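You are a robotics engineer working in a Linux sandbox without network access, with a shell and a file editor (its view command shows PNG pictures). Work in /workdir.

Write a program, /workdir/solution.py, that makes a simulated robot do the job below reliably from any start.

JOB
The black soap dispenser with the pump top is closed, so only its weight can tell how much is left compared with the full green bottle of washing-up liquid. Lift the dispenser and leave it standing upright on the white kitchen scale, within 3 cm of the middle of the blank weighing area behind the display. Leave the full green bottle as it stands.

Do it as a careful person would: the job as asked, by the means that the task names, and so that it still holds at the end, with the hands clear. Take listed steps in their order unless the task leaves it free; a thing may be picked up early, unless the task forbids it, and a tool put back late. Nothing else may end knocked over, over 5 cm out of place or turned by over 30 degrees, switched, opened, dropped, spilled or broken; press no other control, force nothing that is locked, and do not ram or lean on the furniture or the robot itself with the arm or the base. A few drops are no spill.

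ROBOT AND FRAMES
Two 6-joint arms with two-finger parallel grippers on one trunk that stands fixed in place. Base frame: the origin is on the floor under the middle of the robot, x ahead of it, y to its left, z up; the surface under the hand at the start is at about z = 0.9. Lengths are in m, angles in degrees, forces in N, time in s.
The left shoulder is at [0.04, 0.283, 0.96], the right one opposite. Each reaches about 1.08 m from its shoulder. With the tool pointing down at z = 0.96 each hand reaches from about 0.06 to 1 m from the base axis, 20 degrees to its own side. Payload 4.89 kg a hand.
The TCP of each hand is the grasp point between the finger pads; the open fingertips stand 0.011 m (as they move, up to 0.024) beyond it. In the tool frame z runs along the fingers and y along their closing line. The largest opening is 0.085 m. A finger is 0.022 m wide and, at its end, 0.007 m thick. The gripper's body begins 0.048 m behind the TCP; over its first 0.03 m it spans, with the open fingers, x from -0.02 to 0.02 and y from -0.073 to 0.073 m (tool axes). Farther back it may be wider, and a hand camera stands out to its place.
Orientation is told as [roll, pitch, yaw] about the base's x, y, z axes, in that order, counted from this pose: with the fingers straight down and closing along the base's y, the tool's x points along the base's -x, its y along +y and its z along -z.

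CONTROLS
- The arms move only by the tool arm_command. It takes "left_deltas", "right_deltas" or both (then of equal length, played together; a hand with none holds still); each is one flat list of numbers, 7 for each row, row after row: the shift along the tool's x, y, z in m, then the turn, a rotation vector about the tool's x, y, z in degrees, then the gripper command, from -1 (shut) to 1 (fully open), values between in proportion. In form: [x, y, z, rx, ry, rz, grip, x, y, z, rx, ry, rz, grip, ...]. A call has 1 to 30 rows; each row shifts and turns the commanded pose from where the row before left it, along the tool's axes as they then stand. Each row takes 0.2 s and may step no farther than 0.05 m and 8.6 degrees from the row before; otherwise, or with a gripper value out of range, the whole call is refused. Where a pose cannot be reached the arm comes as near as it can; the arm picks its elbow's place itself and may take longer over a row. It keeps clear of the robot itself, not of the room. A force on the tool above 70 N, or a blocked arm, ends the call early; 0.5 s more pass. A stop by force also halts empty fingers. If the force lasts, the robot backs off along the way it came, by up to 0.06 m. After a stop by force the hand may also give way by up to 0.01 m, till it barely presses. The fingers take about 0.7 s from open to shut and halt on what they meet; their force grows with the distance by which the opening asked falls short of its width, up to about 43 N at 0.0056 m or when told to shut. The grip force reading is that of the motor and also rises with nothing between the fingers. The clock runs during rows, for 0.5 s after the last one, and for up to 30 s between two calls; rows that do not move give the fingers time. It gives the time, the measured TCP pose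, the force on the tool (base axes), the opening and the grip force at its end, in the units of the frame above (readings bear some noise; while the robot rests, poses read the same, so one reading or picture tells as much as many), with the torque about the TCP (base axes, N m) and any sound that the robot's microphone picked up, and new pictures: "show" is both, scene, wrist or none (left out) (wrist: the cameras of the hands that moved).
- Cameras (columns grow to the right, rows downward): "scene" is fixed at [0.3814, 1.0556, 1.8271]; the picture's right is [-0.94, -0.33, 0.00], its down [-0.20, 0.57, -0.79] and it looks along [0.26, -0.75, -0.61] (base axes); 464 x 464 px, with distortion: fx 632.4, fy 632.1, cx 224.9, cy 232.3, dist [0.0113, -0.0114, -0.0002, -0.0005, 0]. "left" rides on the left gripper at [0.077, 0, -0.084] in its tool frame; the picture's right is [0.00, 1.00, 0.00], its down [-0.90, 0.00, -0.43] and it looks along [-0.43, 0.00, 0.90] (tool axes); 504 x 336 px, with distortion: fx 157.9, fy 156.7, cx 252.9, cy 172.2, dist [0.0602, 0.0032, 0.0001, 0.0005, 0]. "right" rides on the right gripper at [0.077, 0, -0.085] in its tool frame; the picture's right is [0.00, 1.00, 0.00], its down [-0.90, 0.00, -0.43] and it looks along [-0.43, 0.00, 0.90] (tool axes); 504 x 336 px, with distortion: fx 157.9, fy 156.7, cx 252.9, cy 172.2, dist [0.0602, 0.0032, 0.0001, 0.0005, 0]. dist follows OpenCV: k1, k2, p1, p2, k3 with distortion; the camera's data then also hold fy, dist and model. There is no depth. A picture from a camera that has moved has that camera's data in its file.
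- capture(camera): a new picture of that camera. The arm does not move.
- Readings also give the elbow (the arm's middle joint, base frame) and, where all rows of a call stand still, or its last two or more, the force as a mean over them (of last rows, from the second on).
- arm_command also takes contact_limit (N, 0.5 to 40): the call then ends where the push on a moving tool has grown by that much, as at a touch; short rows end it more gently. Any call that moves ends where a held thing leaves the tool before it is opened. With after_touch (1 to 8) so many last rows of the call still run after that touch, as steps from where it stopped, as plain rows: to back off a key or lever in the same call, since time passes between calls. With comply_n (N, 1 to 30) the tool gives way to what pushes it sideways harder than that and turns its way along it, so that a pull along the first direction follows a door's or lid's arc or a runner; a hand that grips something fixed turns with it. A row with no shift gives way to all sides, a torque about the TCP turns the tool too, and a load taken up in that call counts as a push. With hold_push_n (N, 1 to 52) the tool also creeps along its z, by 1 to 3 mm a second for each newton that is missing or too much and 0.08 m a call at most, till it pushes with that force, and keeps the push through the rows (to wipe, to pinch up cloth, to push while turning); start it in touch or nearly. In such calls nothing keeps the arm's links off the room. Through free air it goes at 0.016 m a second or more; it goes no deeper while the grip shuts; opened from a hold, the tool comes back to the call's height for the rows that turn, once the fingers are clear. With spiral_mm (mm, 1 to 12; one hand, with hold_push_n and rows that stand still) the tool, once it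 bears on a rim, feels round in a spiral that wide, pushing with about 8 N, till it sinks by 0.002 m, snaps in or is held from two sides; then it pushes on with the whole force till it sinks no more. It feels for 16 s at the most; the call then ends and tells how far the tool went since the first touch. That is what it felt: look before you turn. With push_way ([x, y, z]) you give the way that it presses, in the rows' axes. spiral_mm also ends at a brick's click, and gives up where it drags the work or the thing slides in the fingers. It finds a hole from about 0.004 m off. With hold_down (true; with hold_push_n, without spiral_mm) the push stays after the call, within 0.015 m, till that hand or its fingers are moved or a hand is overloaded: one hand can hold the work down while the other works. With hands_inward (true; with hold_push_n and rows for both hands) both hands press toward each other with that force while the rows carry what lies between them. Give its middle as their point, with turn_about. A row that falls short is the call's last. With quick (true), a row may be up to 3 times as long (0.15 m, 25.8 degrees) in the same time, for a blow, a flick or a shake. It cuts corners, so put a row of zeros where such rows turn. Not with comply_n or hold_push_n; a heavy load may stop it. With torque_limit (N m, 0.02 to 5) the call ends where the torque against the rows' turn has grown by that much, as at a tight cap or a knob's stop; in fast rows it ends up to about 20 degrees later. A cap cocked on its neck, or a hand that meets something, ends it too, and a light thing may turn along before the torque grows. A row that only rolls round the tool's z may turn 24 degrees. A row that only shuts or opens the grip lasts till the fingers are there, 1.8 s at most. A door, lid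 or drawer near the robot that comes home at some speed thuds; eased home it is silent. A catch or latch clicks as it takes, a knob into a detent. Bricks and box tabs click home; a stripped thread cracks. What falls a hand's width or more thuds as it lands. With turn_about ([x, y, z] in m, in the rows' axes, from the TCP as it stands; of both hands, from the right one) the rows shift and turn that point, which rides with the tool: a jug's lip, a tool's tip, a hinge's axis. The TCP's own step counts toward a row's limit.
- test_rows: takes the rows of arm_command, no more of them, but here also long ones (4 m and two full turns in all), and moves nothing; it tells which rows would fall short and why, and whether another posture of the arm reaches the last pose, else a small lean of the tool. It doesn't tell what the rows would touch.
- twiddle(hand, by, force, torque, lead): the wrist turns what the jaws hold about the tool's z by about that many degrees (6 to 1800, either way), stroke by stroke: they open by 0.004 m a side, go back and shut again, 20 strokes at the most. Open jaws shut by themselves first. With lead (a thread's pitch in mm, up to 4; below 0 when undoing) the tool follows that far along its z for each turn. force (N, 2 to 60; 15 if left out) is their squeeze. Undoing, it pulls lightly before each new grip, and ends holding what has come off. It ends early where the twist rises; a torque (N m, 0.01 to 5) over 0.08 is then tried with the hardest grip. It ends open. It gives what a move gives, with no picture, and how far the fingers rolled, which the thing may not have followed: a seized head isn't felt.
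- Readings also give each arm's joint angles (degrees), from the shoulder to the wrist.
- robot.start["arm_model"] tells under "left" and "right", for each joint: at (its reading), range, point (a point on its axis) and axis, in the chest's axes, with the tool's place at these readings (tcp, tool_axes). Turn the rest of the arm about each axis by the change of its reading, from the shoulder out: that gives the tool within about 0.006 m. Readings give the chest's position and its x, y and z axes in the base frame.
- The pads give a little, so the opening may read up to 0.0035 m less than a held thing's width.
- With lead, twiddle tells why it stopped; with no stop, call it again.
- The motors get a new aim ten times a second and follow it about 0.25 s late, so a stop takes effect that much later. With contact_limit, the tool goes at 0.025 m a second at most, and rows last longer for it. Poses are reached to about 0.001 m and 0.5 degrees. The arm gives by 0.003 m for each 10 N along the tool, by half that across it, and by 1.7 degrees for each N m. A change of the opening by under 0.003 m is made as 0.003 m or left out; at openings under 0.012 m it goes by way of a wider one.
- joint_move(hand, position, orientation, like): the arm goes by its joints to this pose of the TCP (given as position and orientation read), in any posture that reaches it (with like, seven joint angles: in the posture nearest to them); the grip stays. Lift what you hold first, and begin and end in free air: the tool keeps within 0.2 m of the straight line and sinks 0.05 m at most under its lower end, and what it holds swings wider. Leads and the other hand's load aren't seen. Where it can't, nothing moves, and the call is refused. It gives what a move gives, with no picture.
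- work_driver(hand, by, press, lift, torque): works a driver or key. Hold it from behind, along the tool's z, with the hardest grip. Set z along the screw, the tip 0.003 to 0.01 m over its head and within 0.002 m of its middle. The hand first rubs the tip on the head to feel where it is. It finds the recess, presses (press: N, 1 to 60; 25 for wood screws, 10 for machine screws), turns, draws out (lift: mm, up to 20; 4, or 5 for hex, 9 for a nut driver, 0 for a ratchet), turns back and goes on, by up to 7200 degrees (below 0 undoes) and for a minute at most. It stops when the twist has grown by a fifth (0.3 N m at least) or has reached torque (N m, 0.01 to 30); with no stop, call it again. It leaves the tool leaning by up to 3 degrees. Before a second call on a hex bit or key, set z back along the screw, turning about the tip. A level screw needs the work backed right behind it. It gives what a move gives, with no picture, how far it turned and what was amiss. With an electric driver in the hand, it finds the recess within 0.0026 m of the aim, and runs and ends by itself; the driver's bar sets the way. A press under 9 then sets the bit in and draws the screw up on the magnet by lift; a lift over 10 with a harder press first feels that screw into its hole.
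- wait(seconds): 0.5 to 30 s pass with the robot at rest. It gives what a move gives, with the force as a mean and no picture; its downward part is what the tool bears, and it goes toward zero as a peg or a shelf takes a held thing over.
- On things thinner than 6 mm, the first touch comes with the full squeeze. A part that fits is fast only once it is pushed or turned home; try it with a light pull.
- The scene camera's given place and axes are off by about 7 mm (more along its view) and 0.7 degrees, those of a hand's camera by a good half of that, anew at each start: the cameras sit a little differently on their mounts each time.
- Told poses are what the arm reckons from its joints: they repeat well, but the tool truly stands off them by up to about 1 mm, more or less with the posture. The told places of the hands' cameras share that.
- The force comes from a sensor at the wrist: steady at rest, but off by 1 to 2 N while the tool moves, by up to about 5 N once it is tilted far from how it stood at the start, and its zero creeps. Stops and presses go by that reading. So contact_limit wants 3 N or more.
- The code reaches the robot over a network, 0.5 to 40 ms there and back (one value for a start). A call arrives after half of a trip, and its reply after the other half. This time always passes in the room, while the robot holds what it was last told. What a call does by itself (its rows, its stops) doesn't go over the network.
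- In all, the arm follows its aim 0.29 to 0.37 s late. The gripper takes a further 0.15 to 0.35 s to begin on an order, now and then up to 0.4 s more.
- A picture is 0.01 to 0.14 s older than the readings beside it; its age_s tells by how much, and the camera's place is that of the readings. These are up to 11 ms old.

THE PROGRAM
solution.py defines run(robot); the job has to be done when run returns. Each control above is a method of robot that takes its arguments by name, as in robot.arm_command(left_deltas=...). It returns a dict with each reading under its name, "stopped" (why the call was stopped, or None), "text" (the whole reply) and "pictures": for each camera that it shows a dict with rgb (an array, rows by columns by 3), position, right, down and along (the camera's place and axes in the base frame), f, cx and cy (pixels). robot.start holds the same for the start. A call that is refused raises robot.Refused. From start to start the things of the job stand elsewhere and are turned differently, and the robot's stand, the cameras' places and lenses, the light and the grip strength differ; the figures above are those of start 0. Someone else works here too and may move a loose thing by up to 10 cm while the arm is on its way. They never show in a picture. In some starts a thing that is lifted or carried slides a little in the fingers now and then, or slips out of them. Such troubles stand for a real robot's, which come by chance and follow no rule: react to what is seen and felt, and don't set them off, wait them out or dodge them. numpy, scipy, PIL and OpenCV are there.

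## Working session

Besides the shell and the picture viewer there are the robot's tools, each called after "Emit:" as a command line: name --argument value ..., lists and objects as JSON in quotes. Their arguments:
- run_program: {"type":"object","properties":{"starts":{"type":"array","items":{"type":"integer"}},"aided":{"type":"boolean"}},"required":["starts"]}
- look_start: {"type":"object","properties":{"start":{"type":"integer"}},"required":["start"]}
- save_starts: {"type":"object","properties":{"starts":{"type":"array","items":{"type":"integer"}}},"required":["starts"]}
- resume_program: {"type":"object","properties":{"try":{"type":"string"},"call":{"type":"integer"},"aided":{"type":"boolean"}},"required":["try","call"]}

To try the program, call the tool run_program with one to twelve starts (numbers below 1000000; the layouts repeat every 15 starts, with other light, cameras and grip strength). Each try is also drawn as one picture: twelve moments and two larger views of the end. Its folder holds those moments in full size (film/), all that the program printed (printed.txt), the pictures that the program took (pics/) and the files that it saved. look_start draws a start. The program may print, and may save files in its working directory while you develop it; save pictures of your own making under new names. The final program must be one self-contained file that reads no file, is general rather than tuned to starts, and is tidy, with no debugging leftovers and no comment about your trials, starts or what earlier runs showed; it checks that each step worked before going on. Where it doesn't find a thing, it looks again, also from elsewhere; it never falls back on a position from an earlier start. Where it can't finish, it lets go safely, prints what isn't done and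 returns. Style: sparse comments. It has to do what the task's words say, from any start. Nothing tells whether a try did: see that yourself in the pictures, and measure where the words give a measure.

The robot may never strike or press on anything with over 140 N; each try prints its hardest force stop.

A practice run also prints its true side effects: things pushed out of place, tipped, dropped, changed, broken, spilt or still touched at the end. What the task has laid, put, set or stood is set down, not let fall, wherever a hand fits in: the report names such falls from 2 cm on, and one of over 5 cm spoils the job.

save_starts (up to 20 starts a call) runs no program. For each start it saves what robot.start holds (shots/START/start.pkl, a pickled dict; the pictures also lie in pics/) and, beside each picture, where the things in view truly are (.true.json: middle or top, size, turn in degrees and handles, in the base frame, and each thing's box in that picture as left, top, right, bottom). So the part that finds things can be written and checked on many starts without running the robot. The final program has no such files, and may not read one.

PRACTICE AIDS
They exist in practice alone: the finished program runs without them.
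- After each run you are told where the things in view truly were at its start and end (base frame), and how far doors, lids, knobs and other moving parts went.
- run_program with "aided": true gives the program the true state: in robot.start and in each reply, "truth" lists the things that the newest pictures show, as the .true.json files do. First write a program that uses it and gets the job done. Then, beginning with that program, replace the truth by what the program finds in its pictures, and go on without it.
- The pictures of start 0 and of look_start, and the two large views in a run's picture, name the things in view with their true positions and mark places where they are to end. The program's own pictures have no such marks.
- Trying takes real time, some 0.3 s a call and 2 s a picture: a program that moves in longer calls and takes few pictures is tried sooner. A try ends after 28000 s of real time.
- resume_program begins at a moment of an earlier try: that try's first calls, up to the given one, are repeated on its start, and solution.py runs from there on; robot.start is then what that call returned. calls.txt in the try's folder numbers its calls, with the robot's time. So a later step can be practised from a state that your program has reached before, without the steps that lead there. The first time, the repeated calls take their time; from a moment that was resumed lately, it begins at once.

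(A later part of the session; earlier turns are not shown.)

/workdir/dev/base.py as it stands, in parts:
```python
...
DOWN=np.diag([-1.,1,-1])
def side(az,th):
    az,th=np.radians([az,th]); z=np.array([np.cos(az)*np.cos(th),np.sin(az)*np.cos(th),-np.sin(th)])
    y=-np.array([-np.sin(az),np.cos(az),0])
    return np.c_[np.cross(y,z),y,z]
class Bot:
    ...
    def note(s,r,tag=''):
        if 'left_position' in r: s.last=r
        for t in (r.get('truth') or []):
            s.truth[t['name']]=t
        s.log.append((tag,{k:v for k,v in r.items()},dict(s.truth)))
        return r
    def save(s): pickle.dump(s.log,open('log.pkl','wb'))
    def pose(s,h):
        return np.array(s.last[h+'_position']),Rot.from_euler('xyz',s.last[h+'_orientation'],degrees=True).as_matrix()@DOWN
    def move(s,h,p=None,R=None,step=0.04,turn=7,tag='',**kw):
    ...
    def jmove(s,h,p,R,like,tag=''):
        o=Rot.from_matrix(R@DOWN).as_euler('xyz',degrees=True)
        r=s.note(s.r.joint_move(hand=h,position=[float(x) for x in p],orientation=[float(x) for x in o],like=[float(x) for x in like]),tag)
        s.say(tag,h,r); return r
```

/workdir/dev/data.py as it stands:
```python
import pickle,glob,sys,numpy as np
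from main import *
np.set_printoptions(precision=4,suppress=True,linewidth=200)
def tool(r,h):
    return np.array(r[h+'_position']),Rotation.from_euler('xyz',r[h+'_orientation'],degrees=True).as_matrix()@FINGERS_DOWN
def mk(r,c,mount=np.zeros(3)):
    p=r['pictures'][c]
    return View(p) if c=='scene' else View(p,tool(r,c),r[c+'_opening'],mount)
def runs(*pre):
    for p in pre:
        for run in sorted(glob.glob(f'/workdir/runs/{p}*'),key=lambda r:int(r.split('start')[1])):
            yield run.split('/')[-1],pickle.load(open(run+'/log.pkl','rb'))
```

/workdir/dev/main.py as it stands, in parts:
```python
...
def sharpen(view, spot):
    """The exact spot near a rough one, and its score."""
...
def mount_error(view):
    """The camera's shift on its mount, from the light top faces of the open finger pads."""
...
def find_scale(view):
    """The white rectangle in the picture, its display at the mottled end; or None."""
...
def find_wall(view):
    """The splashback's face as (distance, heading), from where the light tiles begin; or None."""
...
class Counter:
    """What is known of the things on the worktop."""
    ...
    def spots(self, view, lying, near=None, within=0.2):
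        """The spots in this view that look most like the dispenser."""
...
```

View /workdir/dev/v.png

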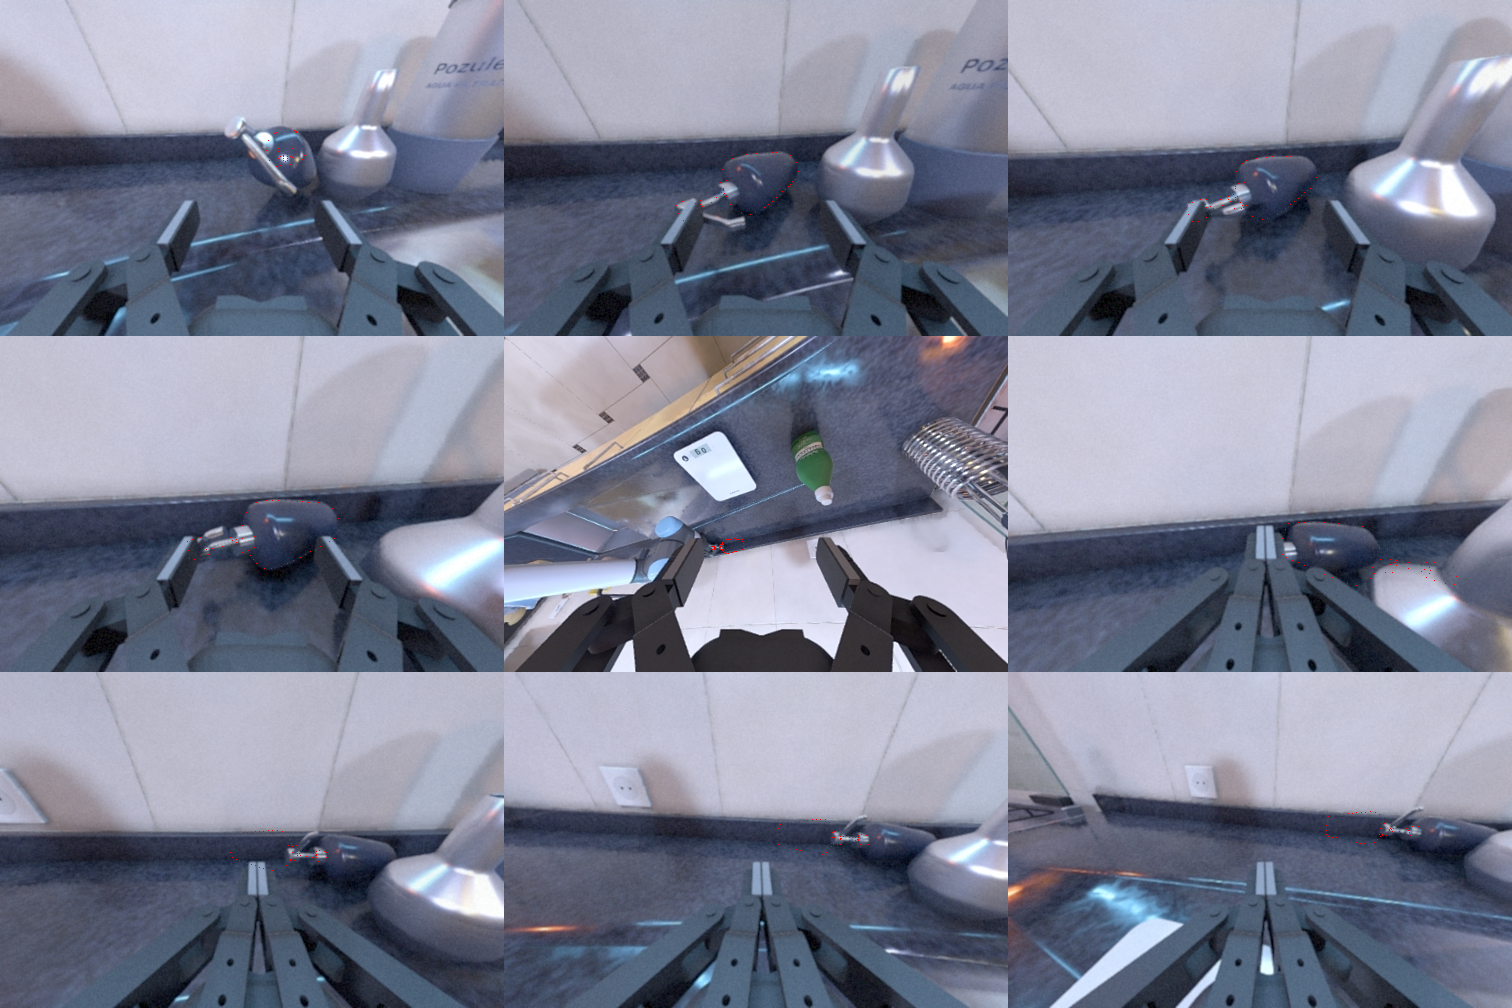

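```bash
cd /workdir; cat dev/base.py > solution.py; cat >> solution.py <<'E'
def run(robot):
    b=Bot(robot)
    def look(tag,cams=('right',)):
        pics={}
        for c in cams:
            pics.update(b.note(robot.capture(camera=c),'x')['pictures']); b.log.pop()
        b.log.append((tag,dict(b.last,pictures=pics),dict(b.truth)))
    def test(p,R):
        p0,R0=b.pose('right')
        r=robot.test_rows(right_deltas=[*map(float,R0.T@(np.array(p)-p0)),*map(float,np.degrees(Rot.from_matrix(R0.T@R).as_rotvec())),1])
        print(p,{k:v for k,v in r.items() if k!='truth'})
    try:
        RL=Rot.from_euler('xyz',[0,-25,-25],degrees=True).as_matrix()@DOWN
        b.move('left',[0.45,0.34,1.28],RL,tag='left')
        b.move('right',[0.48,-0.12,1.17],tag='in')
        r=b.jmove('right',[0.48,-0.12,1.12],side(0,20),[25,10,0,100,10,-110,0],'flip')
        look('survey',('scene','left','right'))
        if robot.start['left_position'][0]<0.52:
            test([0.9,-0.1,0.968],side(-8,4)); test([0.99,-0.2,0.968],side(-35,4)); test([1.3,-0.2,0.968],side(0,4)); test([0.45,0.3,1.2],side(30,4))
        s=np.array(b.truth['kitchen scale']['centre']); d=np.array(b.truth['soap dispenser']['centre'])
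        p=np.array([s[0]-0.1,min(0.05,s[1]-0.08),1.14])
        b.move('right',p,side(30,50),tag='sc'); look('scale')
        p=np.array([min(0.78,d[0]-0.17),np.clip(d[1],-0.2,0.05),1.12])
        b.move('right',p,side(0,25),tag='ins'); look('inspect')
    finally: b.save()
E
```

```text
(no output)
```

Emit:
run_program --starts '[0,1,5,8]' --aided true

```text
start 0: the program ran to its end; ended at 13 s after 14 calls; force stops 0; side effects: none; picture: runs/007_start0/film.png
truly, at the start (base frame, m): soap dispenser middle [0.948, -0.128, 0.961], turned -154.0 degrees; kitchen scale pan top [0.638, 0.107, 0.918], turned -90.0 degrees; washing-up liquid middle [0.597, 0.414, 1.012], turned -67.0 degrees; kitchen scale middle [0.62, 0.107, 0.909], turned -90.0 degrees; kitchen scale tare button middle [0.534, 0.052, 0.919], slid to -0.0 (shut 0.0, open 0.002); soap pump middle [0.943, -0.118, 1.054], slid to -0.0 (shut 0.0, open 0.018); water filter lever middle [0.901, -0.44, 1.183], turned to 0.0 degrees (shut 0.0, open 80.0); oil cruet middle [0.915, -0.267, 0.977], turned -90.0 degrees
truly, at the end (base frame, m): soap dispenser middle [0.948, -0.128, 0.961], turned -154.0 degrees; kitchen scale pan top [0.638, 0.107, 0.918], turned -90.0 degrees; washing-up liquid middle [0.597, 0.414, 1.012], turned -67.0 degrees; soap pump middle [0.943, -0.118, 1.054], slid to -0.0 (shut 0.0, open 0.018); oil cruet middle [0.915, -0.267, 0.977], turned -90.0 degrees; water filter lever middle [0.901, -0.44, 1.183], turned to 0.0 degrees (shut 0.0, open 80.0); kitchen scale middle [0.62, 0.107, 0.909], turned -90.0 degrees; kitchen scale tare button middle [0.534, 0.052, 0.919], slid to -0.0 (shut 0.0, open 0.002); serving spoon middle [0.724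, 0.582, 1.066], turned -119.0 degrees
truly, parts that move: kitchen scale tare button slides from 0 (shut) to 2 (open) mm: -0 at the start, -0 to -0 on the way, -0 at the end; soap pump slides from 0 (shut) to 18 (open) mm: -0 at the start, -0 to -0 on the way, -0 at the end; water filter lever turns from 0 (shut) to 80 (open) degrees: 0 at the start, 0 to 0 on the way, 0 at the end
[0.9, -0.1, 0.968] {'stopped': None, 'text': 'every row is in reach', 'every row is in reach': '', 'pictures': {}}
[0.99, -0.2, 0.968] {'stopped': None, 'text': 'right hand would fall short: row 1 (row 1: joint 3 at its end (1 is at the shoulder); short by 0.007 m and 1.0 degrees; another posture of the arm reaches the last pose)', 'right hand would fall short': 'row 1 (row 1: joint 3 at its end (1 is at the shoulder); short by 0.007 m and 1.0 degrees; another posture of the arm reaches the last pose)', 'pictures': {}}
[1.3, -0.2, 0.968] {'stopped': None, 'text': 'right hand would fall short: row 1 (row 1: joint 3 at its end (1 is at the shoulder); short by 0.253 m and 5.0 degrees; no clear posture reaches the last pose from here)', 'right hand would fall short': 'row 1 (row 1: joint 3 at its end (1 is at the shoulder); short by 0.253 m and 5.0 degrees; no clear posture reaches the last pose from here)', 'pictures': {}}
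[0.45, 0.3, 1.2] {'stopped': None, 'text': 'every row is in reach', 'every row is in reach': '', 'pictures': {}}

start 1: the program ran to its end; ended at 13 s after 10 calls; force stops 0; side effects: none; picture: runs/007_start1/film.png
truly, at the start (base frame, m): soap dispenser middle [0.932, -0.128, 0.961], turned 112.0 degrees; kitchen scale pan top [0.638, 0.089, 0.918], turned -90.0 degrees; washing-up liquid middle [0.607, 0.463, 1.012], turned 119.0 degrees; kitchen scale middle [0.62, 0.089, 0.909], turned -90.0 degrees; kitchen scale tare button middle [0.534, 0.034, 0.919], slid to -0.0 (shut 0.0, open 0.002); water filter lever middle [0.901, -0.39, 1.183], turned to 0.0 degrees (shut 0.0, open 80.0)
truly, at the end (base frame, m): soap dispenser middle [0.932, -0.128, 0.961], turned 112.0 degrees; kitchen scale pan top [0.638, 0.089, 0.918], turned -90.0 degrees; washing-up liquid middle [0.607, 0.463, 1.012], turned 119.0 degrees; soap pump middle [0.942, -0.124, 1.054], slid to -0.0 (shut 0.0, open 0.018); oil cruet middle [0.915, -0.285, 0.977], turned -90.0 degrees; water filter lever middle [0.901, -0.39, 1.183], turned to 0.0 degrees (shut 0.0, open 80.0); kitchen scale middle [0.62, 0.089, 0.909], turned -90.0 degrees; kitchen scale tare button middle [0.534, 0.034, 0.919], slid to -0.0 (shut 0.0, open 0.002)
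truly, parts that move: kitchen scale tare button slides from 0 (shut) to 2 (open) mm: -0 at the start, -0 to -0 on the way, -0 at the end; water filter lever turns from 0 (shut) to 80 (open) degrees: 0 at the start, 0 to 0 on the way, 0 at the end; soap pump slides from 0 (shut) to 18 (open) mm: -0 at the start, -0 to -0 on the way, -0 at the end

start 5: the program ran to its end; ended at 13 s after 14 calls; force stops 0; side effects: none; picture: runs/007_start5/film.png
truly, at the start (base frame, m): soap dispenser middle [0.935, -0.09, 0.961], turned -87.0 degrees; kitchen scale pan top [0.638, 0.175, 0.918], turned -90.0 degrees; washing-up liquid middle [0.635, 0.513, 1.012], turned 34.0 degrees; kitchen scale tare button middle [0.534, 0.12, 0.919], slid to -0.0 (shut 0.0, open 0.002); kitchen scale middle [0.62, 0.175, 0.909], turned -90.0 degrees
truly, at the end (base frame, m): soap dispenser middle [0.935, -0.09, 0.961], turned -87.0 degrees; kitchen scale pan top [0.638, 0.175, 0.918], turned -90.0 degrees; washing-up liquid middle [0.635, 0.513, 1.012], turned 34.0 degrees; soap pump middle [0.924, -0.091, 1.054], slid to -0.0 (shut 0.0, open 0.018); oil cruet middle [0.915, -0.199, 0.977], turned -90.0 degrees; kitchen scale middle [0.62, 0.175, 0.909], turned -90.0 degrees; kitchen scale tare button middle [0.534, 0.12, 0.919], slid to -0.0 (shut 0.0, open 0.002)
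truly, parts that move: kitchen scale tare button slides from 0 (shut) to 2 (open) mm: -0 at the start, -0 to -0 on the way, -0 at the end; soap pump slides from 0 (shut) to 18 (open) mm: -0 at the start, -0 to -0 on the way, -0 at the end
[0.9, -0.1, 0.968] {'stopped': None, 'text': 'every row is in reach', 'every row is in reach': '', 'pictures': {}}
[0.99, -0.2, 0.968] {'stopped': None, 'text': 'right hand would fall short: row 1 (row 1: joint 3 at its end (1 is at the shoulder); short by 0.007 m and 1.0 degrees; another posture of the arm reaches the last pose)', 'right hand would fall short': 'row 1 (row 1: joint 3 at its end (1 is at the shoulder); short by 0.007 m and 1.0 degrees; another posture of the arm reaches the last pose)', 'pictures': {}}
[1.3, -0.2, 0.968] {'stopped': None, 'text': 'right hand would fall short: row 1 (row 1: joint 3 at its end (1 is at the shoulder); short by 0.255 m and 5.0 degrees; no clear posture reaches the last pose from here)', 'right hand would fall short': 'row 1 (row 1: joint 3 at its end (1 is at the shoulder); short by 0.255 m and 5.0 degrees; no clear posture reaches the last pose from here)', 'pictures': {}}
[0.45, 0.3, 1.2] {'stopped': None, 'text': 'every row is in reach', 'every row is in reach': '', 'pictures': {}}

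start 8: the program ran to its end; ended at 12 s after 10 calls; force stops 0; side effects: none; picture: runs/007_start8/film.png
truly, at the start (base frame, m): soap dispenser middle [0.864, -0.028, 0.961], turned -70.0 degrees; kitchen scale pan top [0.588, 0.238, 0.918], turned -90.0 degrees; washing-up liquid middle [0.54, 0.435, 1.012], turned -126.0 degrees; kitchen scale middle [0.57, 0.238, 0.909], turned -90.0 degrees; kitchen scale tare button middle [0.484, 0.183, 0.919], slid to -0.0 (shut 0.0, open 0.002); water filter lever middle [0.851, -0.34, 1.183], turned to 0.0 degrees (shut 0.0, open 80.0); soap pump middle [0.854, -0.032, 1.054], slid to -0.0 (shut 0.0, open 0.018); oil cruet middle [0.865, -0.136, 0.977], turned -90.0 degrees; serving spoon middle [0.674, 0.683, 1.066], turned -118.0 degrees; nylon turner middle [0.657, 0.713, 1.035], turned -179.0 degrees; whisk middle [0.728, 0.705, 1.084], turned -14.0 degrees; ladle middle [0.677, 0.74, 1.052], turned 118.0 degrees; utensil holder middle [0.69, 0.715, 0.99], turned -90.0 degrees
truly, at the end (base frame, m): soap dispenser middle [0.864, -0.028, 0.961], turned -70.0 degrees; kitchen scale pan top [0.588, 0.238, 0.918], turned -90.0 degrees; washing-up liquid middle [0.54, 0.435, 1.012], turned -126.0 degrees; soap pump middle [0.854, -0.032, 1.054], slid to -0.0 (shut 0.0, open 0.018); oil cruet middle [0.865, -0.136, 0.977], turned -90.0 degrees; water filter lever middle [0.851, -0.34, 1.183], turned to 0.0 degrees (shut 0.0, open 80.0); kitchen scale tare button middle [0.484, 0.183, 0.919], slid to -0.0 (shut 0.0, open 0.002); kitchen scale middle [0.57, 0.238, 0.909], turned -90.0 degrees
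truly, parts that move: kitchen scale tare button slides from 0 (shut) to 2 (open) mm: -0 at the start, -0 to -0 on the way, -0 at the end; water filter lever turns from 0 (shut) to 80 (open) degrees: 0 at the start, 0 to 0 on the way, 0 at the end; soap pump slides from 0 (shut) to 18 (open) mm: -0 at the start, -0 to -0 on the way, -0 at the end
```

```bash
cd /workdir/dev; cat > t10.py <<'E'
from data import *
ims=[]
for name,log in runs('007'):
    L={t:(r,T) for t,r,T in log}
    m,sc=mount_error(mk(L['survey'][0],'right')); C=Counter()
    r,T=L['scale']; tr=np.r_[T['kitchen scale']['centre'][:2],0]
    s=find_scale(mk(r,'right',m)); sl=find_scale(mk(L['survey'][0],'left')); C.scale=sl; C.wall=find_wall(mk(L['survey'][0],'right',m))
    r2,T=L['inspect']; v=mk(r2,'right',m); d=np.array(T['soap dispenser']['centre'])
    f=sorted((sharpen(v,s) for s in C.spots(v,False)),key=lambda x:-x[1])
    print(name,m,round(sc,2),None if s is None else ((s-tr)*[1e3,1e3,1]).round(),((sl-tr)*[1e3,1e3,1]).round(),[(((x[0][:2]-d[:2])*1e3).round(),round(x[1],2)) for x in f],r['right_joint angles'])
    ims.append(np.hstack([x['pictures']['right']['rgb'] for x in (L['survey'][0],r,r2)]))
cv2.imwrite('v.png',np.vstack(ims)[:,:,::-1])
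E
python t10.py
```

```text
007_start0 [ 0.0021 -0.003  -0.008 ] 0.68 [0. 2. 1.] [2. 4. 0.] [(array([ 1., -1.]), 0.58), (array([ -66., -108.]), 0.42), (array([-45.,   1.]), 0.39), (array([  27., -251.]), 0.33)] [32.9, 22.0, 0.0, 62.9, -55.0, -92.0, 2.5]
007_start1 [-0.0011  0.0005 -0.0021] 0.63 [1. 3. 0.] [-4.  4.  0.] [(array([5., 2.]), 0.59), (array([-34.,   2.]), 0.47), (array([ -52., -123.]), 0.43), (array([ 65., 354.]), 0.38)] [31.0, 19.9, 0.0, 65.8, -54.3, -90.7, 0.7]
007_start5 [-0.0004  0.0037 -0.0015] 0.74 [ 1. -2.  0.] [-3. -3.  0.] [(array([ 1., -2.]), 0.55), (array([-63., -85.]), 0.46), (array([-39.,  -4.]), 0.43), (array([ 51., 293.]), 0.37)] [35.2, 24.8, 0.0, 58.9, -56.4, -93.4, 3.8]
007_start8 [ 0.0005  0.0011 -0.0051] 0.77 [2. 1. 0.] [ 7. -2. -0.] [(array([4., 1.]), 0.57), (array([-38., -12.]), 0.38), (array([-41., -87.]), 0.36), (array([ 56., 285.]), 0.33)] [38.7, 20.4, 0.0, 65.1, -55.2, -95.6, 7.0]
```

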